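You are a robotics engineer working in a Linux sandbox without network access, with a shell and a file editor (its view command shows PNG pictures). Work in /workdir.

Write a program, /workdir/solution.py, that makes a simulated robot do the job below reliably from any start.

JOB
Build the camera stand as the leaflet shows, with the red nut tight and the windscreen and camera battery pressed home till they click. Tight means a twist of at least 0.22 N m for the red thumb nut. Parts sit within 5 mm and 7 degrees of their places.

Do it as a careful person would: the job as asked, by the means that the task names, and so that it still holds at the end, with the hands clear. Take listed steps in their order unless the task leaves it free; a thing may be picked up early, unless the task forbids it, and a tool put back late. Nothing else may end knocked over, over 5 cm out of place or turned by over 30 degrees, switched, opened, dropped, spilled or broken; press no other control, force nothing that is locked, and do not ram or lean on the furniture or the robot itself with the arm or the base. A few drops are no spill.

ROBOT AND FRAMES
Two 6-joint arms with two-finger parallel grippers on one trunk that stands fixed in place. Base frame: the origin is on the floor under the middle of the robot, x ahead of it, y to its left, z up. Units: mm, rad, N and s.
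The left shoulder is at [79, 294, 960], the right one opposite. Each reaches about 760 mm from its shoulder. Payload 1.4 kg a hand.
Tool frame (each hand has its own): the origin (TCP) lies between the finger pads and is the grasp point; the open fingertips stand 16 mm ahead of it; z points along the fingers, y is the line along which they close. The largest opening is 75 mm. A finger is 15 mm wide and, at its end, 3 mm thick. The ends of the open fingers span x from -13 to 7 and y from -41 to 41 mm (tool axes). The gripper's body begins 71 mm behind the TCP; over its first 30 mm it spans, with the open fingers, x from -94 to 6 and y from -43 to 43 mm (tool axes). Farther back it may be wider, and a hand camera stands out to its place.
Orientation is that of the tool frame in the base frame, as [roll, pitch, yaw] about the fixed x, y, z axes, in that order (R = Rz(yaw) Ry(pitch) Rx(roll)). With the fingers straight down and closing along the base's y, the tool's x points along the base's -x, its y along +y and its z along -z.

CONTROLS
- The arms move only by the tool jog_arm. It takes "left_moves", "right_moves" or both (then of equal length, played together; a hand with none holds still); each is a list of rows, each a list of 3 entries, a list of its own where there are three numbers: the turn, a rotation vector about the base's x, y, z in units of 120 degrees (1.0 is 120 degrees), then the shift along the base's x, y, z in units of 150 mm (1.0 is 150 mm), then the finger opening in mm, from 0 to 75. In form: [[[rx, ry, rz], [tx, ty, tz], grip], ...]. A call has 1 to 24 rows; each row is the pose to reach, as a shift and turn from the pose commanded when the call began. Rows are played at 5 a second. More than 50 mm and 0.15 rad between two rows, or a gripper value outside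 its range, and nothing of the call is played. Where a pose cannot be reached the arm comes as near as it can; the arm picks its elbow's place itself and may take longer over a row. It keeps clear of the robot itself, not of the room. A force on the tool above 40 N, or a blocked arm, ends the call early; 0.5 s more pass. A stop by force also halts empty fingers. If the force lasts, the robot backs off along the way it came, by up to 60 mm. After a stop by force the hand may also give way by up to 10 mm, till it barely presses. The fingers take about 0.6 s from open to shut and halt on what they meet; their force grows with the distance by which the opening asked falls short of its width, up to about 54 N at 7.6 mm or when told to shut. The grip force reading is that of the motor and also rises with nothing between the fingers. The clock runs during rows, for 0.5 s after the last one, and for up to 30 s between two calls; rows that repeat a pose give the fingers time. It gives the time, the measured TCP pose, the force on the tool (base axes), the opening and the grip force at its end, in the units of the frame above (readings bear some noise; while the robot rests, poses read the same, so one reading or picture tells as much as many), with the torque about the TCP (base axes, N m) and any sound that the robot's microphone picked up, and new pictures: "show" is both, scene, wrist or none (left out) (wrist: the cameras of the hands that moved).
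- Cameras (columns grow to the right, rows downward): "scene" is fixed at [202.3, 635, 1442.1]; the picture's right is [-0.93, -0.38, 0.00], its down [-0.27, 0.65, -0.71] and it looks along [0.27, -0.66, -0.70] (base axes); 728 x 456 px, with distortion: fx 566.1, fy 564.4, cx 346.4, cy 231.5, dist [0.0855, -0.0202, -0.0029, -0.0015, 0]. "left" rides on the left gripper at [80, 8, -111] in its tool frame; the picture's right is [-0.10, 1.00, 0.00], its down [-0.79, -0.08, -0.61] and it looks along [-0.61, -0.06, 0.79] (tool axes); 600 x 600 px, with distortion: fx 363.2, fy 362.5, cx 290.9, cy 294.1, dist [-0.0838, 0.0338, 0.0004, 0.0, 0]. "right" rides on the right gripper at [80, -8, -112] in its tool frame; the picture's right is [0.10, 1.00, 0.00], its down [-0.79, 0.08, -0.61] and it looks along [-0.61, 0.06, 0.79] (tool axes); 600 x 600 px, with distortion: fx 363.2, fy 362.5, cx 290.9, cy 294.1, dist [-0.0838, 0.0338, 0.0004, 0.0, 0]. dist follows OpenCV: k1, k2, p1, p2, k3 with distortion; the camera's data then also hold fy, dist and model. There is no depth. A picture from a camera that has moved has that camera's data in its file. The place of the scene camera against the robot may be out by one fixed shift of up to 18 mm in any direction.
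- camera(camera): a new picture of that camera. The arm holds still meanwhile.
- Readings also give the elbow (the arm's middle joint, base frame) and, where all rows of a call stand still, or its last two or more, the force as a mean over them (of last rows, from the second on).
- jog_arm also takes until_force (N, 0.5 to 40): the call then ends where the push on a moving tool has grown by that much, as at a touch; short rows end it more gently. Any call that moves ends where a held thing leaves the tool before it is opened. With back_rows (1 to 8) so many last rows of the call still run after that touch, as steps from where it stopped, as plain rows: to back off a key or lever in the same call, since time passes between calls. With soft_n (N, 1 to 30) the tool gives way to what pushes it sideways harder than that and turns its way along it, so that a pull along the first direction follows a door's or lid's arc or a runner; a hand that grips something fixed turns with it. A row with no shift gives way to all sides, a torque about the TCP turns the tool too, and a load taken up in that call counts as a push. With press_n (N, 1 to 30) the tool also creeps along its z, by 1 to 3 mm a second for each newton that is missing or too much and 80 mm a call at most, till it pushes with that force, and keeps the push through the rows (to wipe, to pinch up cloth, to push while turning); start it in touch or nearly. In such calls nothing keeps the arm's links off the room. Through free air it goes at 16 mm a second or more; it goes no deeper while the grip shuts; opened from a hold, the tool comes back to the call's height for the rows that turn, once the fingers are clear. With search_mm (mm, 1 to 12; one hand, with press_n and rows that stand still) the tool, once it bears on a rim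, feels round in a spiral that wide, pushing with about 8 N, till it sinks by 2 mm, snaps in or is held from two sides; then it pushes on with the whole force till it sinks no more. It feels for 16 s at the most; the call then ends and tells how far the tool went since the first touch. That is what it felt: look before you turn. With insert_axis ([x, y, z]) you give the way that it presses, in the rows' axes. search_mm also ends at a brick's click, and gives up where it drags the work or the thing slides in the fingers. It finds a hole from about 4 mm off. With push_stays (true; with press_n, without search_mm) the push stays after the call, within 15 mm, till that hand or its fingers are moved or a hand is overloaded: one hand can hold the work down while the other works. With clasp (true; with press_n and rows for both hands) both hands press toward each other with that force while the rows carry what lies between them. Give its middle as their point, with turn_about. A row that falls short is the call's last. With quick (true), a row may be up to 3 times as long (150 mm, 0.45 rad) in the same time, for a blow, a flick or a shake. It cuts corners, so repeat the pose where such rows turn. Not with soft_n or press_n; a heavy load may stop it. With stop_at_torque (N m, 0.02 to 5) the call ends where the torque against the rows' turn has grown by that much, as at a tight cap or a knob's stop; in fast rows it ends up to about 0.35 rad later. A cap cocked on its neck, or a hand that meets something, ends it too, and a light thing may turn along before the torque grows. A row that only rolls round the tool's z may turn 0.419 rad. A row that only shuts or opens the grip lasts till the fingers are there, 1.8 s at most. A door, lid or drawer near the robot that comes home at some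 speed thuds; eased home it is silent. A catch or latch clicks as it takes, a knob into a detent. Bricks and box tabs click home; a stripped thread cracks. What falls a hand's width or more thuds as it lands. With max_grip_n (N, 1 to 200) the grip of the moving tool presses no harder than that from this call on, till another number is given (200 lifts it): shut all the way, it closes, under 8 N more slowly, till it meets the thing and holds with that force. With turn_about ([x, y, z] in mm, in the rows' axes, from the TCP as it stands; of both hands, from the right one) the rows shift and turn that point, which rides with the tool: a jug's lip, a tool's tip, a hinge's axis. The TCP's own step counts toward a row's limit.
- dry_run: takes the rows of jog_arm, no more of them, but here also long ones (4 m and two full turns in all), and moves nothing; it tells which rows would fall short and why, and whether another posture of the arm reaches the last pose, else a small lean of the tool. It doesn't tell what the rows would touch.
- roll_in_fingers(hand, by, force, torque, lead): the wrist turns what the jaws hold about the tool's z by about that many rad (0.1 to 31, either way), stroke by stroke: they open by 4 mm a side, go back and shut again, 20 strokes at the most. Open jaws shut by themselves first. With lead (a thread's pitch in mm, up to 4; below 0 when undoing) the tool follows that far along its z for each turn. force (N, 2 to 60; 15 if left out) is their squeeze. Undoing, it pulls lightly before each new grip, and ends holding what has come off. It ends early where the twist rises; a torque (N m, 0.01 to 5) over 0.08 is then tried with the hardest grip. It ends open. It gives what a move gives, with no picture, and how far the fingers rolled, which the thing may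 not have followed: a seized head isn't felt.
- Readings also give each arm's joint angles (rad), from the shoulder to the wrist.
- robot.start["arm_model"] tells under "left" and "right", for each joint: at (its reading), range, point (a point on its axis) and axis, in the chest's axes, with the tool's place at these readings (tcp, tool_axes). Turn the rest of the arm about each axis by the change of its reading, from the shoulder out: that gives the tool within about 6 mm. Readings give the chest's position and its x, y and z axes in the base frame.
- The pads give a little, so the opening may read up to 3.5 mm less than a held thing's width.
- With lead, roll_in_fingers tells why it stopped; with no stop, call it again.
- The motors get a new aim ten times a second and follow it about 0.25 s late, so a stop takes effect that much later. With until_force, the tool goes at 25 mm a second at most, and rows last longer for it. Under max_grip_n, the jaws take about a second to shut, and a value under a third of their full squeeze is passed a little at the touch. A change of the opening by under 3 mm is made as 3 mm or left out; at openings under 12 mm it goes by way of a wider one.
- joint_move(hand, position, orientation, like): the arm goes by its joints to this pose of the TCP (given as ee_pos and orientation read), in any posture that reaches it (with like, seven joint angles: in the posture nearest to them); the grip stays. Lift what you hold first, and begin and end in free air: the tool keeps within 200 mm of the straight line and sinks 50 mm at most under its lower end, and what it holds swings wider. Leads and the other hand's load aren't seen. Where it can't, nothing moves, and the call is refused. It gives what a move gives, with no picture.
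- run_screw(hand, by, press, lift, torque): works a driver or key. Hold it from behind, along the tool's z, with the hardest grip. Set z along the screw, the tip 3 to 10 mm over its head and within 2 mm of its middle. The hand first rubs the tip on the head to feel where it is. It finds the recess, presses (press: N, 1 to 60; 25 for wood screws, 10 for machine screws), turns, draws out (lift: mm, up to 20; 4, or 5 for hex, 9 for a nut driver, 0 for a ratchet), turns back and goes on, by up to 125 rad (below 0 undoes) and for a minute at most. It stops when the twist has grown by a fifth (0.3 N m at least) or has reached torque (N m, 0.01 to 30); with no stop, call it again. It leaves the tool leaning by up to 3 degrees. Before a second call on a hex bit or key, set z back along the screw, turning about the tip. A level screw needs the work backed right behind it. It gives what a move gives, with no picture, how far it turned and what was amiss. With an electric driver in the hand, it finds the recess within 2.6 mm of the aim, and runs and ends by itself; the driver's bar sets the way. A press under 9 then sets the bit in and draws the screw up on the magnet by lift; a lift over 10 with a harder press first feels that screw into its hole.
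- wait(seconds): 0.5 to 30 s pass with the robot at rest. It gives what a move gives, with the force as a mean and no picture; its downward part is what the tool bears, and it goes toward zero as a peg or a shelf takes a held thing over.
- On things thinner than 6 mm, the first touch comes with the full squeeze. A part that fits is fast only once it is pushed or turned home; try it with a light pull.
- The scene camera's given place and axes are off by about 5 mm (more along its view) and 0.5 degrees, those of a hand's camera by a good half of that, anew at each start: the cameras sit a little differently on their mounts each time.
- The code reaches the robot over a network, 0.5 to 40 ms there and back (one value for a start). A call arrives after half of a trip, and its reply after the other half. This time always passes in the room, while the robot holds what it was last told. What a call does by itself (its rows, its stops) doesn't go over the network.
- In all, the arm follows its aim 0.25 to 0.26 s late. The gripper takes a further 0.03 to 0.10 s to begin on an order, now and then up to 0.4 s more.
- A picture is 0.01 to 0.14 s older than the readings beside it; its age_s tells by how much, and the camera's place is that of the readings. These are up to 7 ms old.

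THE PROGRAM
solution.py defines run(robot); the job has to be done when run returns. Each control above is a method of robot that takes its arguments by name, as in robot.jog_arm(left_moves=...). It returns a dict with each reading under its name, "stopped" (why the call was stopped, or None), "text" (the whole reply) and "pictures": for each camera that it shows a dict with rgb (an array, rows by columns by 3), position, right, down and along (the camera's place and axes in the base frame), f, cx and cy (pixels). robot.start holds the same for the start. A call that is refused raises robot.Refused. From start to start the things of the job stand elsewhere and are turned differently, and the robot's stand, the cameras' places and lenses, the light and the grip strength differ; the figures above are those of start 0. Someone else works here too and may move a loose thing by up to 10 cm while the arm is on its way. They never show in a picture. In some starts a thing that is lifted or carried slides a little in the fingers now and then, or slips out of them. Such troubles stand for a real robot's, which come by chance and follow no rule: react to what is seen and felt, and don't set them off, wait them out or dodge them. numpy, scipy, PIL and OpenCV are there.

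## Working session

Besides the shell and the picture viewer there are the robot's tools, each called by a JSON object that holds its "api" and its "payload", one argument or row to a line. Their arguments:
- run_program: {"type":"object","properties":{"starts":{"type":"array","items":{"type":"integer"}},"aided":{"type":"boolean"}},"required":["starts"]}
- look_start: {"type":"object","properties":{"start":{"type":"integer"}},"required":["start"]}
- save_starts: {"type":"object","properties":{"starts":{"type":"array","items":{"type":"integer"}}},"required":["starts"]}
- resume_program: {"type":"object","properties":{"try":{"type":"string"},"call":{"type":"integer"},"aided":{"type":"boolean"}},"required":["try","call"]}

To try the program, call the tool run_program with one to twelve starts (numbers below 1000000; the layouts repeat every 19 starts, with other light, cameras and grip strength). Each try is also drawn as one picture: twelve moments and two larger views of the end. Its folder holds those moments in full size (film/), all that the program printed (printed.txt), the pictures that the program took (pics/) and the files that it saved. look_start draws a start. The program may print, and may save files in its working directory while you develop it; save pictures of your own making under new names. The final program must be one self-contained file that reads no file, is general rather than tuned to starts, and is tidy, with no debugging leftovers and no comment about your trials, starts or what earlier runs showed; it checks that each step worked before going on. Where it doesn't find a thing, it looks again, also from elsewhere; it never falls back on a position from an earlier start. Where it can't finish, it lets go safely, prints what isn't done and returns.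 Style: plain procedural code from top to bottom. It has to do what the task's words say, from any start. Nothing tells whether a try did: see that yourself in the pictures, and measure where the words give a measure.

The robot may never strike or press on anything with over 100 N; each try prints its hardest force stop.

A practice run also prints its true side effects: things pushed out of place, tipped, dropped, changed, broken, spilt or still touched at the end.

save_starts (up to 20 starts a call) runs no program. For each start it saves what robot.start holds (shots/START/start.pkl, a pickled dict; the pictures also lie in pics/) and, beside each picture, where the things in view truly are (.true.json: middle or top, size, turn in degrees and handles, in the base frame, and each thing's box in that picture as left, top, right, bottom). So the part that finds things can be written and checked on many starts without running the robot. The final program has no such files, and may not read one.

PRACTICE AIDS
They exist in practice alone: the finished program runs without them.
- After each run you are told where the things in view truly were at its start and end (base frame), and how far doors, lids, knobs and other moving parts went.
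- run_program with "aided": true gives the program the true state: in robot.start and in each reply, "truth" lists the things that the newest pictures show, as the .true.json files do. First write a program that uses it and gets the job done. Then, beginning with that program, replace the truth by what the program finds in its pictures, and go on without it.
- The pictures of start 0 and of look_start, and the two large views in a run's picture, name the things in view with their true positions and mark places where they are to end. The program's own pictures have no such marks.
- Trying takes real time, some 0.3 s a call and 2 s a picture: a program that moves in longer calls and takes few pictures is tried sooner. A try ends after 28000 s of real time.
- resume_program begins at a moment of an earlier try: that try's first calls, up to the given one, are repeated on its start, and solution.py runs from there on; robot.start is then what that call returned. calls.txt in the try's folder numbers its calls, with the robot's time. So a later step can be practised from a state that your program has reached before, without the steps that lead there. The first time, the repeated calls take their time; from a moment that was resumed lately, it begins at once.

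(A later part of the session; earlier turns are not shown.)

View /workdir/tmp/m.png

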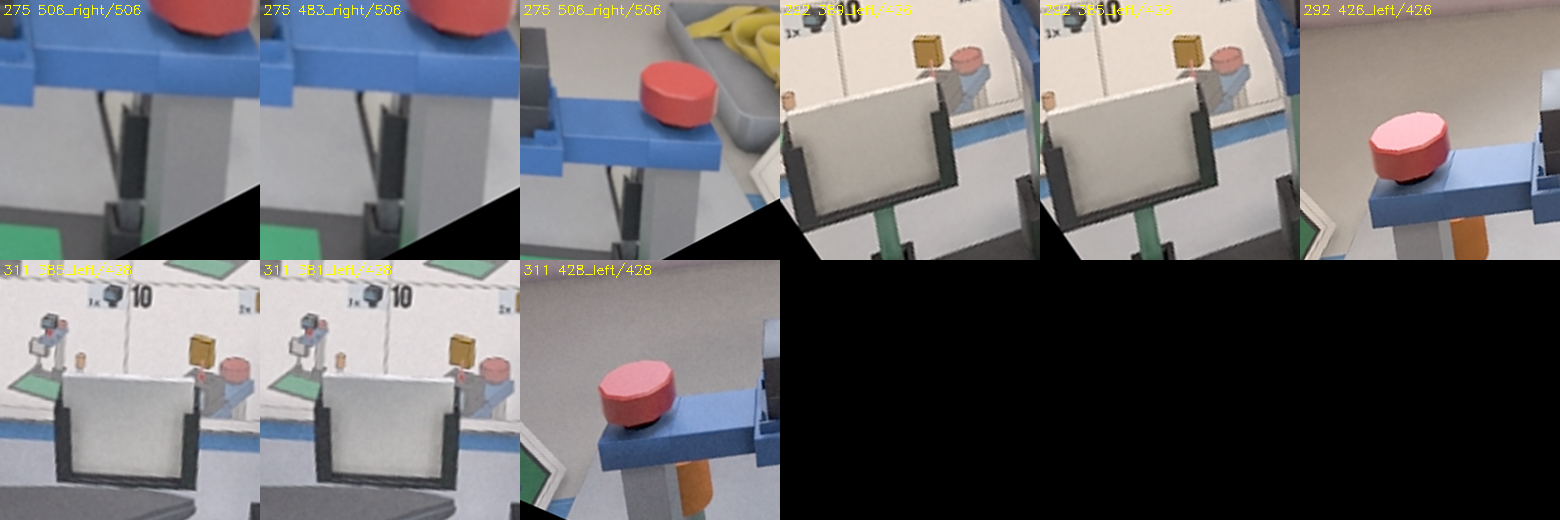

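```bash
cd /workdir && cat src/j_handling.py
```

```text
# ---------------------------------------------------------------- picking up, passing on and setting down

# Spreads: by about how many mm and degrees a part may differ from where it is thought to be.
IN_HAND, SLID, SWUNG = (4, 0.5, 4, 1.5, 8, 1.5), (8, 1, 8, 3, 18, 3), (6, 1, 6, 3, 12, 3)
OFFERED = (3, 3, 3, 2, 2, 2)
SEATED, SETTLING, STANDING = (0.4, 0.4, 1.5, 0.7, 0.7, 1.5), (1.5, 1.5, 6, 2.5, 3.5, 2.5), (0.4, 0.4, 1, 1, 1, 3)
COARSE, FINE = (10, 8, 6, 4, 3, 2, 1.5, 1, 1), (5, 4, 3, 2, 1.5, 1, 1, 0.8, 0.8)


def squashed(S, axis, ratio):
    """A soft shape pressed flatter along an axis."""
    A, S = np.eye(3) + (ratio - 1) * np.outer(axis, axis), copy(S)
    planes = np.c_[S.planes[:, :3] @ inv(A), S.planes[:, 3]]
    S.planes = planes / np.linalg.norm(planes[:, :3], axis=1, keepdims=True)
    S.P, S.tangent, S.N1, S.N2 = S.P @ A, unit(S.tangent @ A), unit(S.N1 @ inv(A)), unit(S.N2 @ inv(A))
    return S


def shape_now(job, b):
    hand = job.hands.get(b.hand)
    return squashed(b.shape, b.pose[1, :3], (hand.width + 0.5) / hand.held_width) if hand and b.shape.give else b.shape


def swung(pose):
    """The poses in the tool frame that a held part can come to by swinging between the fingertips."""
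    return [frame(8 * Z) @ spin(Y, angle) @ frame(-8 * Z) @ pose for angle in range(15, 360, 15)]


def best_start(views, b, others, hints):
    """Puts a body where its edges fit best: at its own pose, a hint, somewhere near or, if small and held, tilted."""
    steps = np.random.default_rng(0).normal(size=(15, 6)) * np.r_[b.spread[:3], np.radians(b.spread[3:])] * 1.8
    middle, best = frame(carry(b.pose, b.shape.middle)), None
    angles = (12, -12, 24, -24, 36, -36) if b.hand and b.shape.radius < 39 else ()
    tilted = [middle @ spin(Y, angle) @ inv(middle) @ b.pose for angle in angles]
    nearby = [nudge(b.pivot, step) @ inv(b.pivot) @ b.pose for step in steps]
    for k, pose in enumerate([b.pose, *hints, *tilted, *nearby]):
        trial = body(b.shape, pose, b.hand, b.spread, b.pivot)
        settle([copy(V) for V in views], [trial], COARSE, others)
        trial.score = trial.met - 0.5 * trial.seen - 8 * (k > len(hints))
        best = trial if best is None or trial.score > best.score else best
        if k >= len(hints) and best.share > (0.86 if k < len(hints) + len(tilted) else 0.72):
            break
    b.pose = best.pose


def observe(job, hands, spreads):
    """Looks with these hands' cameras and fits the named things, each within its spread, and the hands together."""
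    views = [look(job, hand) for hand in hands]
    own = [V.hand for V in views]
    bodies = {}
    for name, spread in spreads.items():
        b = job.things[name]
        pose = place_of(job, b)
        bodies[name] = (body(shape_now(job, b), b.pose, b.hand, spread, np.eye(4)) if b.hand in own else
                        body(shape_now(job, b), pose, None, spread, pose if spread in (SEATED, SETTLING) else None))
    others = [body(KIT, np.eye(4)), *things_as_seen(job, views, spreads)]
    for name, b in bodies.items():
        hints = ([nearest_turn(b.shape, seat_of(job, name), b.pose)] if b.spread == SETTLING else
                 swung(b.pose) if b.spread == SWUNG else [])
        best_start(views, b, others + [o for o in bodies.values() if o is not b], hints)
    settle(views, list(bodies.values()), FINE, others)
    for name, b in bodies.items():
        b.hidden = b.seen <= 25
        b.good = b.share > 0.55 and not b.hidden
    if all(b.good or b.hidden for b in bodies.values()):
        for hand, V in zip(hands, views):
            learn(hand, V)
    for name, b in bodies.items():
        old = job.things[name]
        if b.good:
            pose = nearest_turn(b.shape, b.pose, old.pose if b.hand == old.hand else place_of(job, old))
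            pose = grounded(b.shape, pose) if b.spread == RESTING else pose
            old.pose = pose if b.hand == old.hand else inv(tool_pose(job.hands[old.hand])) @ pose
    return views, bodies


def take(job, hand, name, grasp, width, slant=np.eye(4), excess=3):
    """Shuts the fingers on a part that lies about or that the other hand holds."""
    b = job.things[name]
    giver, known, planned = job.hands.get(b.hand), b.pose, place_of(job, b) @ grasp @ slant
    travel(job, hand, backed(planned, APPROACH), opened(width))
    spread = OFFERED if giver else RESTING if lift_for(job, name) == FREE_LIFT else STANDING
    if not observe(job, [hand], {name: spread})[1][name].good or not giver and offset(b.shape, b.pose, known)[0] > 8:
        if giver:
            observe(job, [hand, giver], {name: SWUNG})
        raise Trouble(f"the {name} is not where it was")
    pose = place_of(job, b) @ grasp @ slant
    if leeway(postures_for(hand, pose))[0] < 0.03:
        pose = frame(pose[:3, 3], planned[:3, :3])
    glide(job, hand, backed(pose, 20), hold=2)
    glide(job, hand, pose, 5, hold=2)
    miss = size(apart(tool_pose(hand), pose))[0]
    if miss > 6:
        raise Trouble(f"the {hand.name} hand met something on its way to the {name}")
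    if miss > 1.5 or slant[:3, 3].any():
        glide(job, hand, raised(pose, -2.5 * slant[:3, 3].any()), 5)
    tire_of(b.shape, grasp)
    set_grip(job, hand, 0, max_grip_n=b.shape.squeeze if width > 6 else 200)
    if not max(width - 4 - b.shape.give, 1) < hand.width < width + excess:
        raise Trouble(f"the {hand.name} hand did not get hold of the {name}")
    b.pose, b.hand = inv(grasp @ frame(slant[:3, 3])), hand.name
    hand.load, hand.held_width = name, width
    if giver:
        back_off(job, giver)


def back_off(job, hand):
    """Opens the fingers a little and draws them back."""
    hand.load = None
    set_grip(job, hand, opened(hand.held_width, 9), max_grip_n=200)
    withdraw(job, hand, backed(tool_pose(hand), APPROACH), 8)


def let_go(job, hand):
    b = job.things[hand.load]
    b.pose, b.hand = place_of(job, b), None
    back_off(job, hand)


def check_hold(job, hand):
    """Finds how the part lies in the fingers."""
    if not any(observe(job, [hand], {hand.load: spread})[1][hand.load].good for spread in (IN_HAND, SLID)):
        observe(job, [hand], {hand.load: SWUNG})
        raise Trouble(f"the {hand.load} does not show in the {hand.name} hand")


def weigh_rivals(job, name, views):
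    """Lets these views speak for or against each of the ways in which a part might lie."""
    b, S, others = job.things[name], PARTS[name], things_as_seen(job, [], (name,))
    masks = [unexplained(V, S.colour, others) for V in views]
    fits = [rate(S, pose, views, masks, others) for _, pose in b.rivals]
    gains = [40 * hollow_match(views[0], S, fit.pose, others) if S.hollow else fit.score for fit in fits]
    b.rivals = [(score + gain, pose) for (score, pose), gain in zip(b.rivals, gains)]
    b.rivals.sort(key=lambda rival: -rival[0])
    b.pose = b.rivals[0][1]
    return any(plausible(fit) for fit in fits)


def make_sure(job, name):
    """Looks at a part from close by till it is clear which way round it lies."""
    b, S, taken = job.things[name], PARTS[name], []
    while len(b.rivals) > 1 and b.rivals[1][0] > 0.96 * b.rivals[0][0] - 45 and len(taken) < 4:
        faces = np.array([pose[:3, :3] @ S.telltale for _, pose in b.rivals[:2]]).T
        V = look_at(job, carry(b.pose, S.skin[::40]), (170, 210, 260), lambda back: 4 * (
            1 - (back @ faces).max(1)) + sum(2 * (back @ old > 0.9) for old in taken), (name,))
        taken.append(unit(lens_pose(V)[:3, 3] - carry(b.pose, S.middle)))
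        if not weigh_rivals(job, name, [V]):
            raise Trouble(f"the {name} is not where it was")
    b.rivals = []


def put_aside(job, hand):
    """Lays the held part on a free spot where it falls least: on a side, or as it hangs, far from the table's edge."""
    name, b = hand.load, job.things[hand.load]
    S, hanging = b.shape, frame(R=place_of(job, b)[:3, :3])
    hanging = frame(-carry(hanging, S.middle) * [1, 1, 0] - carry(hanging, S.corners)[:, 2].min() * Z) @ hanging
    fall = max(carry(hanging, S.core)[2] - carry(S.rests[0], S.core)[2], 0)
    poses = [(0, pose @ T) for pose in resting_poses(job, name, S.rests[:max(S.firm, 1)], 6) for T in S.turns]
    poses += [(fall * (1 - carry(pose, S.core)[0] / 300), pose) for pose in resting_poses(job, name, [hanging], 6)]
    ways = sorted(product((3, 10, 25), poses), key=lambda way: way[0] + way[1][0])
    tools = np.reshape([raised(pose, height) @ inv(b.pose) for height, (_, pose) in ways], (-1, 4, 4))
    widths, solids = np.full(len(tools), hand.held_width), obstacles(job, hand, (), False)
    for k in np.flatnonzero(tool_costs(hand, tools, widths, 60, None, 10) < np.inf):
        if tool_costs(hand, tools[[k]], widths[[k]], 60, solids, 10)[0] < np.inf:
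            park(job, job.hands[OTHER[hand.name]])
            travel(job, hand, raised(tools[k], 60))
            glide(job, hand, raised(tools[k], -2), 4, may_stop=True, until_force=15)
            return let_go(job, hand)
    raise Trouble(f"there is no place to lay the {name} down")


def fetch(job, name):
    """Takes a part out of a tight spot and lays it down where there is more room."""
    hand, grasp, width = choose_pinch(job, name)
    park(job, job.hands[OTHER[hand.name]])
    take(job, hand, name, grasp, width, excess=12)
    glide(job, hand, raised(tool_pose(hand), FREE_LIFT), 6)
    put_aside(job, hand)
    hunt(job, name)


def pick_up(job, name):
    """Lifts a part with the grasp that leads best to its seat, or else fetches it out to where that can be done."""
    make_sure(job, name)
    pick, lift = choose_pick(job, name), lift_for(job, name)
    if pick is None:
        return fetch(job, name)
    hand, grasp, width, slant = pick
    park(job, job.hands[OTHER[hand.name]])
    take(job, hand, name, grasp, width, slant)
    glide(job, hand, raised(tool_pose(hand), lift), 6)
    check_hold(job, hand)


def present_grasp(job, name):
    b = job.things[name]
    return grasp_list([inv(b.pose)], [job.hands[b.hand].held_width], [0], MADE)


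def set_down(job, hand, pose):
    b = job.things[hand.load]
    travel(job, hand, raised(pose, 25) @ inv(b.pose))
    check_hold(job, hand)
    glide(job, hand, raised(pose, 8) @ inv(b.pose), hold=2)
    glide(job, hand, raised(pose, -1) @ inv(b.pose), 3)
    let_go(job, hand)
    b.pose = pose


def hand_over(job, giver, grasp, width, meeting):
    name, taker = giver.load, job.hands[OTHER[giver.name]]
    park(job, taker)
    travel(job, giver, meeting @ inv(job.things[name].pose))
    check_hold(job, giver)
    take(job, taker, name, grasp, width)
    park(job, giver)
    check_hold(job, taker)


def meeting_is_free(job, name, grasp, meeting):
    """Whether both arms have room at a meeting."""
    b = job.things[name]
    giver, taker = job.hands[b.hand], job.hands[OTHER[b.hand]]
    given, taken = (np.concatenate([postures_for(hand, backed(T, length)) for length in (0, APPROACH)])
                    for hand, T in ((giver, meeting @ inv(b.pose)), (taker, meeting @ grasp)))
    return (clearance(giver, given, obstacles(job, giver, (name,), False), WIDEST, load_skin(job, giver)).min() > 20
            and clearance(taker, taken, obstacles(job, taker, (name,), False), WIDEST).min() > 20
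            and clearance(taker, taken, arm_solids(giver, given[0])[1:], WIDEST).min() > 25
            and clearance(giver, given, arm_solids(taker, taken[0])[1:], WIDEST).min() > 25)


def regrasp(job, name):
    """Sets the held part down or passes it to the other hand, whichever brings it nearer to its seat."""
    S, hand = PARTS[name], job.hands[job.things[name].hand]
    grasps, held, lying_about = grasps_of(S), present_grasp(job, name), resting_poses(job, name, S.rests[:S.firm])
    values = {side: costs for side, (costs, _) in seating_costs(job, name, grasps).items()}
    solids = {side: obstacles(job, job.hands[side], (name,), False) for side in HANDS}
    for _ in range(3):
        downs = []
        for pose in lying_about:
            (cost,), (turned,) = access(hand, S, held, pose, FREE_LIFT, solids[hand.name], 10)
            if cost < np.inf:
                onward = min((access(job.hands[side], S, grasps, pose, FREE_LIFT, solids[side])[0]
                              + grasps.costs + values[side]).min() for side in HANDS)
                downs.append((cost + REGRASP + onward, pose @ turned))
        cost, pose = min(downs, key=lambda down: down[0], default=(np.inf, None))
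        ways = handovers(job, S, hand, held, [0], grasps, values[OTHER[hand.name]])
        for passing, _, grasp, width, meeting in ways[:300]:
            if passing + 0.5 < cost and meeting_is_free(job, name, grasp, meeting):
                return hand_over(job, hand, grasp, width, meeting)
        if cost < np.inf:
            return set_down(job, hand, pose)
        values = with_regrasp(job, name, grasps, values, {side: grasps.costs for side in HANDS})
    put_aside(job, hand)
    hunt(job, name)
```

```bash
cd /workdir && cat src/k_fitting.py src/z_run.py
```

```text
# ---------------------------------------------------------------- putting the parts in

def watch(job, hand, name):
    """Sets the free hand's camera to see the seat from aside, if it can; gives the hands that see it."""
    S, watcher, tool = PARTS[name], job.hands[OTHER[hand.name]], tool_pose(hand)
    entry = raised(seat_of(job, name), S.depth)
    sight = unit((tool @ hand.mount)[:3, 3] - entry[:3, 3])
    keep_off = [(grown(part_of_arm, 22), pose)
                for T in (tool, raised(tool, -S.depth - 20), backed(raised(tool, -S.depth - 20), APPROACH))
                for part_of_arm, pose in arm_solids(hand, postures_for(hand, T)[0], WIDEST)]

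    def cost(back):
        edge_on = S.thin * np.maximum(0, 0.2 - np.abs(back @ S.telltale))
        return 2.5 * np.abs(back @ sight) + 2 * np.abs(back[:, 2] - 0.42) + 6 * edge_on

    try:
        travel(job, watcher, viewpoint(job, watcher, carry(entry, np.vstack([ring(8, 6, 3), ring(8, 6, 15)])),
                                       (190, 230, 280, 340), cost, (name,), keep_off), WIDEST)
    except Trouble:
        park(job, watcher)
        return [hand]
    return [hand, watcher]


def with_base(name, spread):
    return ({PARTS[name].base: SEATED} if PARTS[name].base in PARTS else {}) | {name: spread}


def misfit(job, hands, name, height):
    """Sees how the held part stands to its seat; gives the tool pose that has it so far above, and the step to that."""
    b, S, hand = job.things[name], PARTS[name], hands[0]
    seen = observe(job, hands, with_base(name, IN_HAND))[1]
    if not seen[name].good and not seen[name].hidden:
        raise Trouble(f"the {name} does not show in the {hand.name} hand")
    if S.base in seen and seen[S.base].seen > 100 and seen[S.base].share < 0.6:
        job.done -= set(list(PARTS)[list(PARTS).index(S.base):])
        raise Trouble(f"the {S.base} no longer shows in its place")
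    pose = place_of(job, b)
    goal = raised(nearest_turn(S, seat_of(job, name), pose), height)
    return goal @ inv(b.pose), apart(pose, goal)


def line_up(job, hands, name):
    """Brings the held part just over its seat's mouth; gives the tool pose in which it would be home."""
    hand, b, height = hands[0], job.things[name], PARTS[name].depth + 5
    for tolerance in (0.7, 0.9, 1.2, 1.4, 1.7, 2, np.inf):
        pose, step = misfit(job, hands, name, height)
        if max(np.linalg.norm(step[:2]), abs(step[2]) / 4, size(step)[1] / 2) < tolerance:
            return raised(pose, -height)
        home_in(job, hand, pose, b.pose[:3, 3])


def shake(job, hand, tip, radius):
    """Circles and twists a little about the commanded pose, so that a part pressed on a rim slips in."""
    lever, aim = frame(tip), hand.aim
    play(job, hand, [shove(aim @ lever, np.sin(t) * np.r_[radius * np.cos(7 * t), radius * np.sin(7 * t), 0, 0, 0,
                                                        0.05 * np.sin(5 * t)]) @ inv(lever)
                     for t in np.linspace(0, np.pi, 24)])


def clicked(job):
    return "snap" in job.heard or "click" in job.heard


def ease_off(job, hand):
    play(job, hand, steps_to(hand.aim, apart(hand.aim, hand.read), 4, 0.03))


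def sink(job, hand, home):
    """Lowers the held part into its seat, shaking it at the mouth and leaning on it inside; gives the height left."""
    S, tip = PARTS[hand.load], job.things[hand.load].pose[:3, 3]

    def height():
        return carry(tool_pose(hand), tip)[2] - carry(home, tip)[2]

    start, slack, top = tool_pose(hand), apart(hand.read, hand.aim), height()
    held_by_edges, snaps_in = S.thin and hand.held_width > 6, S.clicks and not S.give
    now, force, shakes = top, 0, [] if held_by_edges else [2, 3.5]
    for _ in range(30):
        outside = now > S.rim - 1.5
        goal = max(now - (4 if force else 11), S.rim - (1 if force else 4) if outside else S.slack - 2)
        aim = leaning(hand, shove(reading_at(hand, raised(start, goal - top)), slack), tip, force)
        play(job, hand, steps_to(hand.aim, apart(hand.aim, aim), 2, 0.02) + [aim] * 2)
        before, now = now, height()
        if clicked(job) or now < S.slack + 1.5 + force / 3 and not snaps_in:
            break
        if before - now > 2:
            continue
        wedged = S.base == "kit" and force >= 4 and now > S.rim - 3 - force
        if not force or now < S.rim - 2 and not (wedged and shakes):
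            force += 2
        elif shakes:
            shake(job, hand, tip, shakes.pop(0))
            now = height()
        else:
            break
        if force > S.push or hand.force[2] > 30:
            break
    if force:
        ease_off(job, hand)
    if S.clicks and clicked(job):
        job.fast.add(hand.load)
    return now


def is_seated(job, name):
    S = PARTS[name]
    return not differ(S, job.things[name].pose, seat_of(job, name), *((6.5, 9) if name in job.fast else S.play))


def height_in_seat(job, name):
    """How far a part that stands in its seat is from home; inf if it is held, stands askew or lies elsewhere."""
    b, seat = job.things[name], seat_of(job, name)
    step = apart(seat, nearest_turn(b.shape, b.pose, seat))
    inside = np.linalg.norm(step[:2]) < 5 and -8 < step[2] < b.shape.rim - 2 and size(step)[1] < 9
    return step[2] if inside and b.hand is None else np.inf


def inspect(job, hands, name):
    """Sees where a part that was let go has come to rest and which way it faces, if need be from elsewhere."""
    b, S = job.things[name], PARTS[name]
    views, bodies = observe(job, hands, with_base(name, SETTLING))
    if (not bodies[name].good or S.clicks and not clicked(job) and bodies[name].share < 0.78
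            or any(lights_show(V, S, b.pose, things_as_seen(job, [], (name,))) for V in views)):
        hunt(job, name)
    elif S.ways:
        b.rivals = [(20 * (k == 0), b.pose @ T) for k, T in enumerate(S.ways)]
        weigh_rivals(job, name, views)
    if S.ways:
        make_sure(job, name)


def put_in(job, name):
    """Brings the held part into its seat and lets it go."""
    b, S = job.things[name], PARTS[name]
    hand = job.hands[b.hand]
    park(job, job.hands[OTHER[hand.name]])
    travel(job, hand, raised(seat_of(job, name), S.depth + 20) @ inv(b.pose))
    hands, job.heard = watch(job, hand, name), ""
    for _ in range(3):
        home = line_up(job, hands, name)
        if sink(job, hand, home) < S.rim - 4 or name in job.fast:
            break
        glide(job, hand, raised(home, S.depth + 14), 4)
    else:
        raise Trouble(f"the {name} does not enter its seat")
    if name not in job.fast:
        step = misfit(job, hands, name, 0)[1]
        if -step[2] > S.rim - 2 or abs(step[1]) > 3.5 or size(step)[1] > 13 or S.thin and abs(step[5]) > 0.08:
            raise Trouble(f"the {name} slid in the fingers instead of entering its seat")
    let_go(job, hand)
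    inspect(job, hands, name)


def press_home(job, name, found_there):
    """Presses on a part's top with the shut fingertips, harder and harder, till it clicks.

    A part that a search has found in its seat, and that stands the hardest push, was home already.
    """
    b, S, tip = job.things[name], PARTS[name], np.array([5.6, 0, FINGERTIP])
    top = frame(carry(b.pose, S.corners[:, 2].max() * Z))
    tools = np.array([top @ spin(Z, heading) @ spin(Y, 180 - tilt) @ frame(-tip)
                      for heading in range(-90, 91, 10) for tilt in range(10, 61, 5)])
    costs = {side: tool_costs(hand, tools, np.zeros(len(tools)), 25, obstacles(job, hand, (name,), False), 0)
             + np.linalg.norm(twists(hand, postures_for(hand, tools), tip)[:, 3:], axis=1) / 40
             for side, hand in job.hands.items()}
    hand = job.hands[min(HANDS, key=lambda side: costs[side].min())]
    if costs[hand.name].min() == np.inf:
        raise Trouble(f"the {name} cannot be pressed home")
    pose = tools[costs[hand.name].argmin()]
    park(job, job.hands[OTHER[hand.name]])
    travel(job, hand, raised(pose, 20), 0)
    observe(job, [hand], with_base(name, SETTLING))
    pose = frame(carry(b.pose, S.corners[:, 2].max() * Z)) @ inv(top) @ pose
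    home_in(job, hand, raised(pose, 3), tip)
    spot, base = carry(reading_at(hand, pose), tip), hand.aim
    for force in range(2, 36 if S.clicks else 10, 3):
        miss = spot - carry(hand.read, tip)
        base = frame(miss * [0.5, 0.5, 0]) @ raised(base, carry(hand.read, tip)[2] - 2 - carry(base, tip)[2])
        aim = leaning(hand, base, tip, force)
        stopped = play(job, hand, steps_to(hand.aim, apart(hand.aim, aim), 2, 0.03) + [aim] * 3, may_stop=True)
        if clicked(job) or stopped or hand.force[2] > 33:
            break
    if clicked(job) or found_there and hand.force[2] > 28:
        job.fast.add(name)
    ease_off(job, hand)
    glide(job, hand, raised(tool_pose(hand), 25), 6)
    inspect(job, [hand], name)


TIGHT, NUT_PITCH = 0.38, 1.0
NUT_GRIP, NUT_TIP, NUT_OPENING = 16.0, np.array([0, 0, FINGERTIP - 6]), 43.0


def round_nut(centre, tilt, headings):
    return np.array([frame(centre) @ spin(Z, heading) @ spin(Y, 180 - tilt) @ frame(-NUT_TIP) for heading in headings])


def widest_stroke(job):
    """The hand, its tilt and the headings, clockwise, that let it turn the nut farthest in one stroke."""
    centre, headings, best = carry(seat_of(job, "nut"), NUT_GRIP * Z), np.arange(120, -121, -6), (0,)
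    for hand, tilt in product(job.hands.values(), (35, 40, 45, 50, 55)):
        tools = round_nut(centre, tilt, headings)
        free = tool_costs(hand, tools, np.full(len(tools), 33.0), 7, obstacles(job, hand, ("nut",), False), 10) < np.inf
        for stretch in np.split(np.arange(len(free)), np.flatnonzero(~free)):
            stretch = stretch[free[stretch]]
            stretch = stretch[max(0, len(stretch) - 19) // 2:][:19]
            if len(stretch) - abs(tilt - 44) / 10 > best[0]:
                best = len(stretch) - abs(tilt - 44) / 10, hand, tilt, headings[stretch]
    if best[0] < 5:
        raise Trouble("no hand has room to turn the nut")
    return best[1:]


def twist_on(hand):
    return (hand.torque - np.cross(hand.read[:3, :3] @ NUT_TIP / 1000, hand.force))[2]


def screw_down(job):
    """Turns the nut stroke by stroke, at last in small steps, till it takes well over the twist that is asked."""
    b, spread = job.things["nut"], (0.5, 0.5, 2, 1, 1, 8)
    hand, tilt, headings = widest_stroke(job)
    park(job, job.hands[OTHER[hand.name]])
    travel(job, hand, backed(round_nut(carry(b.pose, NUT_GRIP * Z), tilt, headings)[0], 30), NUT_OPENING)
    observe(job, [hand], {"nut": spread, "post": SEATED})
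    glide(job, hand, round_nut(carry(b.pose, NUT_GRIP * Z), tilt, headings)[0], 5)
    idle, near, twist = [0.15], False, 0
    for stroke in range(int(3600 / np.ptp(headings))):
        poses = [reading_at(hand, T) for T in round_nut(carry(b.pose, NUT_GRIP * Z), tilt, headings)]
        hand.grip = 0
        if near:
            set_grip(job, hand, 0, max_grip_n=200)
            for pose in poses[1:]:
                play(job, hand, [pose] * 3)
                twist = twist_on(hand) - np.median(idle)
                if twist > TIGHT:
                    break
        else:
            near = play(job, hand, [hand.aim, *poses[1:], poses[-1]], may_stop=True, max_grip_n=25, stop_at_torque=0.15)
            idle.append(twist_on(hand))
            near = near or idle[-1] > np.median(idle) + 0.12
        held = 28 < hand.width < 36
        if near:
            play(job, hand, [hand.read])
        if twist > TIGHT or not held:
            break
        hand.grip, k = NUT_OPENING, np.argmin([size(apart(hand.read, T))[1] for T in poses])
        play(job, hand, [hand.aim, *poses[k::-1], poses[0]], max_grip_n=200)
        b.pose = raised(b.pose, NUT_PITCH * (headings[k] - headings[0]) / 360)
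        if stroke % 5 == 4:
            observe(job, [hand], {"nut": spread, "post": SEATED, "arm": SETTLING})
    hand.held_width = 34
    back_off(job, hand)
    observe(job, [hand], {"nut": spread, "post": SEATED, "arm": SETTLING})
    if not (held and twist > TIGHT):
        raise Trouble("the nut does not come tight")
    job.fast.add("nut")


def bring_home(job, name):
    """Picks a part up, changes the grasp till it suits the seat, and puts the part in."""
    for _ in range(10):
        b = job.things[name]
        if b.hand is None:
            pick_up(job, name)
            continue
        (cost,), (turned,) = seating_costs(job, name, present_grasp(job, name))[b.hand]
        if cost < np.inf:
            b.pose = b.pose @ inv(turned)
            return put_in(job, name)
        regrasp(job, name)
    raise Trouble(f"the {name} does not come to lie well in a hand")


# ---------------------------------------------------------------- the job

ATTEMPTS = 7


def survey(job):
    """Finds the cameras' places on the hands, the kit and all the parts."""
    for hand in job.hands.values():
        hand.kit = frame((450, 50, 745))
        fit_mount(hand, view(job.robot.start["pictures"][hand.name], hand.name))
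    job.things["unknown"] = body(solid([*LOW_THINGS.pieces, box(30, 190, 50, 300, 0, 192)]), np.eye(4))
    views = []
    park(job, job.hands["right"])
    for name, spots in (("left", ((-110, 150), (50, 280))), ("right", ((-120, -130), (0, -320), (130, -100)))):
        views.append(find_kit(job, name))
        hand = job.hands[name]
        if name == "left":
            job.hands["right"].kit = hand.kit
        for spot in spots:
            travel(job, hand, viewpoint(job, hand, square(30, 30, 75, spot), (270, 320, 370), from_above))
            views.append(look(job, hand))
        park(job, hand)
    del job.things["unknown"]
    for name in ("post", "microphone", "diffuser", "nut", "arm", "windscreen", "battery", "lamp", "camera"):
        found = search(job, name, views, holder_poses(PARTS[name]))
        if found:
            adopt(job, name, found)
        else:
            attempt(job, hunt, name, views)


def attempt(job, step, *arguments):
    """Does a step and tells whether it went through."""
    try:
        step(job, *arguments)
        return True
    except (Trouble, job.robot.Refused, ValueError, LookupError, cv2.error) as trouble:
        print(f"{step.__name__}: {trouble}")
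        return False


def get_clear(job, hand):
    """Takes a hand out of what it was doing: a loaded one rises, an empty one opens and draws back."""
    ease_off(job, hand)
    if hand.load in job.fast:
        let_go(job, hand)
    elif hand.load:
        withdraw(job, hand, raised(tool_pose(hand), PARTS[hand.load].depth + 15), 5)
    elif clearance(hand, posture(hand)[None], obstacles(job, hand), hand.width)[0] < 12 or hand.grip == 0:
        hand.held_width = hand.width
        back_off(job, hand)


def recover(job, name, tries):
    """Frees the hands after trouble and finds out anew where the part is."""
    for hand in sorted(job.hands.values(), key=lambda hand: hand.load is not None):
        hand.shunned.append(tool_pose(hand))
        attempt(job, get_clear, hand)
    for hand in job.hands.values():
        if hand.load and (not attempt(job, check_hold, hand) or hand.load != name
                          or tries % 2 == 0 and PARTS[name].firm):
            put_aside(job, hand)
    if not any(hand.load for hand in job.hands.values()):
        hunt(job, name)


def mount(job, name, tries):
    """Does what is left to do for one part and checks the outcome."""
    S = PARTS[name]
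    if tries:
        recover(job, name, tries)
    elif name not in job.things:
        hunt(job, name)
    anew = height_in_seat(job, name) == np.inf or tries % 3 == 2 and name != "nut" and not is_seated(job, name)
    if anew:
        job.fast.discard(name)
        bring_home(job, name)
    height = height_in_seat(job, name)
    if height < np.inf and name == "nut":
        screw_down(job)
    elif height < np.inf and (name not in job.fast if S.clicks else height > S.play[0] - 1):
        press_home(job, name, not anew)
    if not is_seated(job, name) or S.clicks and name not in job.fast:
        raise Trouble(f"the {name} does not sit in its place")
    job.done.add(name)
    for hand in job.hands.values():
        hand.shunned = []


def build(job):
    """Works on the first part of the leaflet that is not in its place, till there is none."""
    tries = dict.fromkeys(PARTS, 0)
    while len(job.done) < len(PARTS):
        name = next(name for name in PARTS if name not in job.done)
        if tries[name] == ATTEMPTS:
            raise Trouble(f"giving up on the {name}")
        attempt(job, mount, name, tries[name])
        tries[name] += 1


def run(robot):
    """Builds the stand, frees the hands and tells how far it got."""
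    job = SimpleNamespace(robot=robot, hands={name: new_hand(name, robot.start) for name in HANDS},
                          things={}, lost={}, fast=set(), done=set(), heard="")
    if attempt(job, survey):
        attempt(job, build)
    for hand in job.hands.values():
        if len(job.done) < len(PARTS):
            attempt(job, get_clear, hand)
        if hand.load:
            attempt(job, put_aside, hand)
    for hand in job.hands.values():
        attempt(job, park, hand)
    left = [name for name in PARTS if name not in job.done]
    print("Not done: " + ", ".join(left) if left else "The camera stand is built.")
```

```bash
cd /workdir && cp -r src tmp/src_066 && grep -n "camera" runs/066_start312/log.txt | head -70 | cut -c1-220; cat runs/066_start312/printed.txt | tail -20 | cut -c1-200
```

```text
13:[23 94s]   adopt camera [ -39.  -177.3   51.1] up [-0.1 -0.  -1. ] 0.62 0.61 1514 [1085, 1010, 987]
212:[340 904s] STATE camera 340
214:[343 914s] make_sure camera [1085, 1010, 987, 974, 974, 932, 925] [1.0, -1.0] calls 3 changed False
215:[344 926s] take camera left w40.0 slant[0. 0. 0.]0 p[ -41.8 -176.    41.7] tilt55 az-25 grasp [-2.3  0.  38.6] [0.9 0.  0.5]
216:[347 933s] o102 l kit0.82 (0.8 0.7 -0.7|-0.1 -0.0 0.1) camera 0.59/290 (0.6 -0.2 -0.2|0.0 0.0 0.1)
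217:[353 941s] o103 l kit0.78 (-0.1 0.1 -1.2|0.0 -0.0 -0.1) camera 0.63/273 (0.0 -0.1 -0.0|0.2 -0.0 0.1)
219:[356 953s] o104 l kit0.96 (0.8 -0.1 -0.2|0.0 -0.2 -0.2) camera 0.59/221 (-1.2 -0.1 -0.4|0.2 -4.2 0.0)
221:[360 959s] make_sure camera [] [1.0, -1.0] calls 0 changed False
222:[360 959s] take camera left w40.0 slant[0. 0. 0.]0 p[-117.4  147.1   26.7] tilt30 az60 grasp [-6.7  0.  43.8] [ 0.9  0.  -0.5]
223:[363 969s] o105 l kit0.83 (-0.9 0.5 -0.0|0.1 0.1 0.2) camera 0.60/263 (-0.3 -0.5 -0.9|-1.7 1.1 -0.3)
224:[368 977s] o106 l kit0.92 (-1.1 1.0 -0.1|0.2 0.2 0.2) camera 0.60/258 (-0.0 -0.0 0.0|0.3 0.0 0.1)
225:[368 977s] put_in camera p[-29.    1.5 205.3] tilt64 az-0
226:[374 991s] o108 l kit0.92 (-0.7 -1.4 0.4|-0.2 -0.0 -0.2) r kit0.79 (0.7 -2.0 -1.3|-0.2 0.3 -0.3) arm 0.88/970 (0.2 0.4 -0.2|-0.0 0.0 0.0) camera 0.60/438 (-0.2 0.1 0.1|-0.1 -0.8 -0.2)
229:[379 1000s] o110 l kit0.90 (-0.6 -0.6 -0.1|-0.0 0.0 -0.1) r kit0.82 (0.8 -0.7 0.1|0.0 -0.0 -0.1) arm 0.87/781 (0.1 -0.0 -0.0|0.0 0.0 -0.1) camera 0.57/351 (0.2 0.4 -1.0|-0.9 -1.8 -1.3)
232:[383 1007s] o112 l kit0.91 (-0.3 -0.2 0.1|-0.1 -0.0 -0.1) r kit0.83 (0.1 -0.5 0.0|-0.0 0.1 0.0) arm 0.86/924 (-0.0 -0.0 0.0|-0.0 -0.0 -0.0) camera 0.58/433 (0.2 0.0 -0.5|-0.2 -1.0 -0.1)
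235:[388 1016s] o114 l kit0.94 (-0.4 0.3 -0.0|0.1 -0.0 -0.0) r kit0.80 (0.4 -0.5 0.2|0.0 0.0 -0.0) arm 0.84/930 (0.1 -0.0 0.0|-0.1 -0.0 0.0) camera 0.52/439 (-0.1 -0.0 -0.4|0.4 -1.9 0.1)
236:[388 1016s] TROUBLE mount:2567 mount:2411 bring_home:2330 put_in:2201 line_up:2107 misfit:2526 misfit:2094 Trouble('the camera does not show in the left hand')
237:[388 1016s] STATE camera1 388
238:[392 1021s] o115 l kit0.85 (-0.1 0.5 -0.5|0.1 0.1 0.1) camera 0.61/223 (0.0 0.0 0.0|-0.4 0.0 -0.2)
239:[392 1021s] put_in camera p[-28.    2.  203.5] tilt57 az-1
240:[398 1034s] o117 l kit0.91 (-0.0 0.6 0.0|0.0 0.0 0.0) r kit0.78 (0.1 -0.5 0.2|0.0 -0.0 -0.0) arm 0.84/971 (0.0 -0.1 0.1|0.1 -0.1 -0.0) camera 0.51/360 (0.2 0.3 -0.5|-0.6 -0.5 -1.2)
241:[398 1034s] TROUBLE mount:2567 mount:2411 bring_home:2330 put_in:2201 line_up:2107 misfit:2526 misfit:2094 Trouble('the camera does not show in the left hand')
242:[398 1034s] STATE camera2 398
243:[402 1040s] o118 l kit0.72 (-0.1 0.0 -0.2|0.0 0.0 -0.0) camera 0.63/220 (0.1 -0.1 -0.2|0.6 -0.1 0.5)
244:[402 1040s] put_aside camera
246:[407 1056s] hunt camera
248:[410 1064s]   adopt camera [-114.6  158.5   29.4] up [-0. -0. -1.] 0.88 0.69 339 [339, 256, 256]
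250:[412 1071s]   adopt camera [-114.3  158.7   29.6] up [-0. -0. -1.] 0.88 0.76 687 [730, 550, 424]
251:[412 1071s] make_sure camera [730, 550, 424] [1.0, -1.0] calls 0 changed False
252:[412 1071s] take camera left w40.0 slant[0. 0. 0.]0 p[-115.5  160.3   20.6] tilt45 az-60 grasp [ 0.  -1.9 38.1] [0.  0.7 0.7]
253:[414 1084s] o121 l kit0.90 (-0.0 -0.7 -0.9|-0.0 0.1 -0.0) camera 0.91/253 (0.1 -0.2 -0.1|0.0 -0.1 0.1)
254:[420 1091s] o122 l kit0.92 (-0.3 -1.0 -0.6|-0.0 0.1 -0.1) camera 0.82/179 (-0.5 -0.1 -0.1|0.3 -2.6 0.0)
256:[423 1102s] o123 l kit0.83 (-0.7 -0.5 0.5|0.0 -0.1 -0.1) camera 0.82/201 (0.1 0.1 -0.1|-0.4 -0.1 -0.2)
257:[423 1102s] take camera right w40.0 slant[0. 0. 0.]0 p[ -77.7 -342.2   81.2] tilt59 az85 grasp [-7.4  0.  42. ] [ 1.   0.  -0.3]
258:[426 1110s] o124 r kit0.83 (1.0 -0.1 0.1|-0.4 -0.3 0.1) camera 0.98/141 (-0.1 0.0 0.1|0.2 0.2 0.2)
259:[434 1127s] o125 r kit0.83 (0.5 0.9 -0.7|-0.1 -0.0 -0.0) camera 0.89/332 (-0.0 0.0 0.1|-0.1 0.1 -0.0)
260:[434 1127s] put_in camera p[-26.9   2.3 201.1] tilt76 az-2
261:[439 1141s] o127 r kit0.00 (-1.8 0.6 0.0|-0.2 -0.0 0.1) l kit0.89 (-0.1 1.7 -0.2|0.1 0.2 0.3) arm 0.83/968 (0.0 -0.4 -0.2|-0.1 0.0 -0.1) camera 0.89/522 (-0.1 0.0 0.2|0.1 0.1 -0.1)
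264:[444 1149s] o129 r kit0.00 (-2.1 1.6 -0.5|-0.1 0.0 0.3) l kit0.88 (0.0 0.8 0.3|0.0 0.0 0.1) arm 0.90/721 (0.0 -0.3 -0.1|-0.3 0.0 -0.1) camera 0.91/521 (-0.2 0.0 0.3|0.0 0.0 0.0)
267:[449 1157s] o131 r kit0.00 (-1.5 1.2 -0.0|-0.0 0.0 0.2) l kit0.90 (0.1 0.7 0.2|-0.0 0.0 0.1) arm 0.91/721 (0.1 -0.2 -0.1|-0.2 0.0 -0.1) camera 0.88/527 (-0.1 0.0 0.1|0.2 -0.0 -0.0)
270:[454 1164s] o133 r kit0.00 (-0.6 0.3 -0.3|-0.0 0.0 0.1) l kit0.89 (0.1 0.4 0.2|-0.0 0.0 0.0) arm 0.91/611 (0.0 -0.0 -0.1|0.0 -0.1 0.0) camera 0.75/300 (0.1 0.1 -0.2|-0.4 -0.1 -0.5)
273:[458 1168s] o135 r kit0.00 (0.1 -0.4 -0.4|-0.1 -0.0 -0.0) l kit0.88 (0.3 0.2 0.1|-0.0 0.0 0.0) arm 0.94/568 (-0.5 0.1 0.2|0.0 0.1 -0.2) camera 0.84/505 (-0.6 -0.4 -0.3|0.1 1.1 -0.2)
274:[458 1168s] make_sure camera [444, 258, 233, 184] [1.0, -1.0] calls 0 changed False
275:[458 1168s] DONE camera offset 1.2 mm 1.1 deg
283:[474 1208s] o140 r kit0.00 (-2.0 1.5 0.6|0.0 0.0 0.2) l kit0.88 (-0.0 0.6 -0.1|0.0 0.0 0.0) camera 0.87/482 (0.2 -0.1 -0.0|-0.0 -0.3 0.0) battery 0.95/178 (-0.5 0.0 1.2|-0.3 -0.4 -0.1)
286:[478 1214s] o142 r kit0.00 (-0.6 0.2 0.2|-0.1 0.0 0.0) l kit0.89 (0.0 0.5 0.0|0.0 0.0 0.0) camera 0.92/437 (0.1 0.1 0.0|-0.0 -0.3 0.2) battery 0.89/177 (-0.2 0.0 0.5|-0.1 -0.3 -0.2)
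302:[497 1245s] o144 r kit0.00 (-0.8 0.6 -0.5|-0.0 0.0 0.1) l kit0.88 (0.0 0.3 0.3|-0.0 -0.0 0.0) camera 0.93/483 (-0.0 -0.1 -0.0|0.0 0.0 -0.1) battery 0.93/99 (0.4 0.3 -0.0|-0.2 -0.5 -0.5)
[388] the camera does not show in the left hand
[398] the camera does not show in the left hand
The camera stand is built.
```

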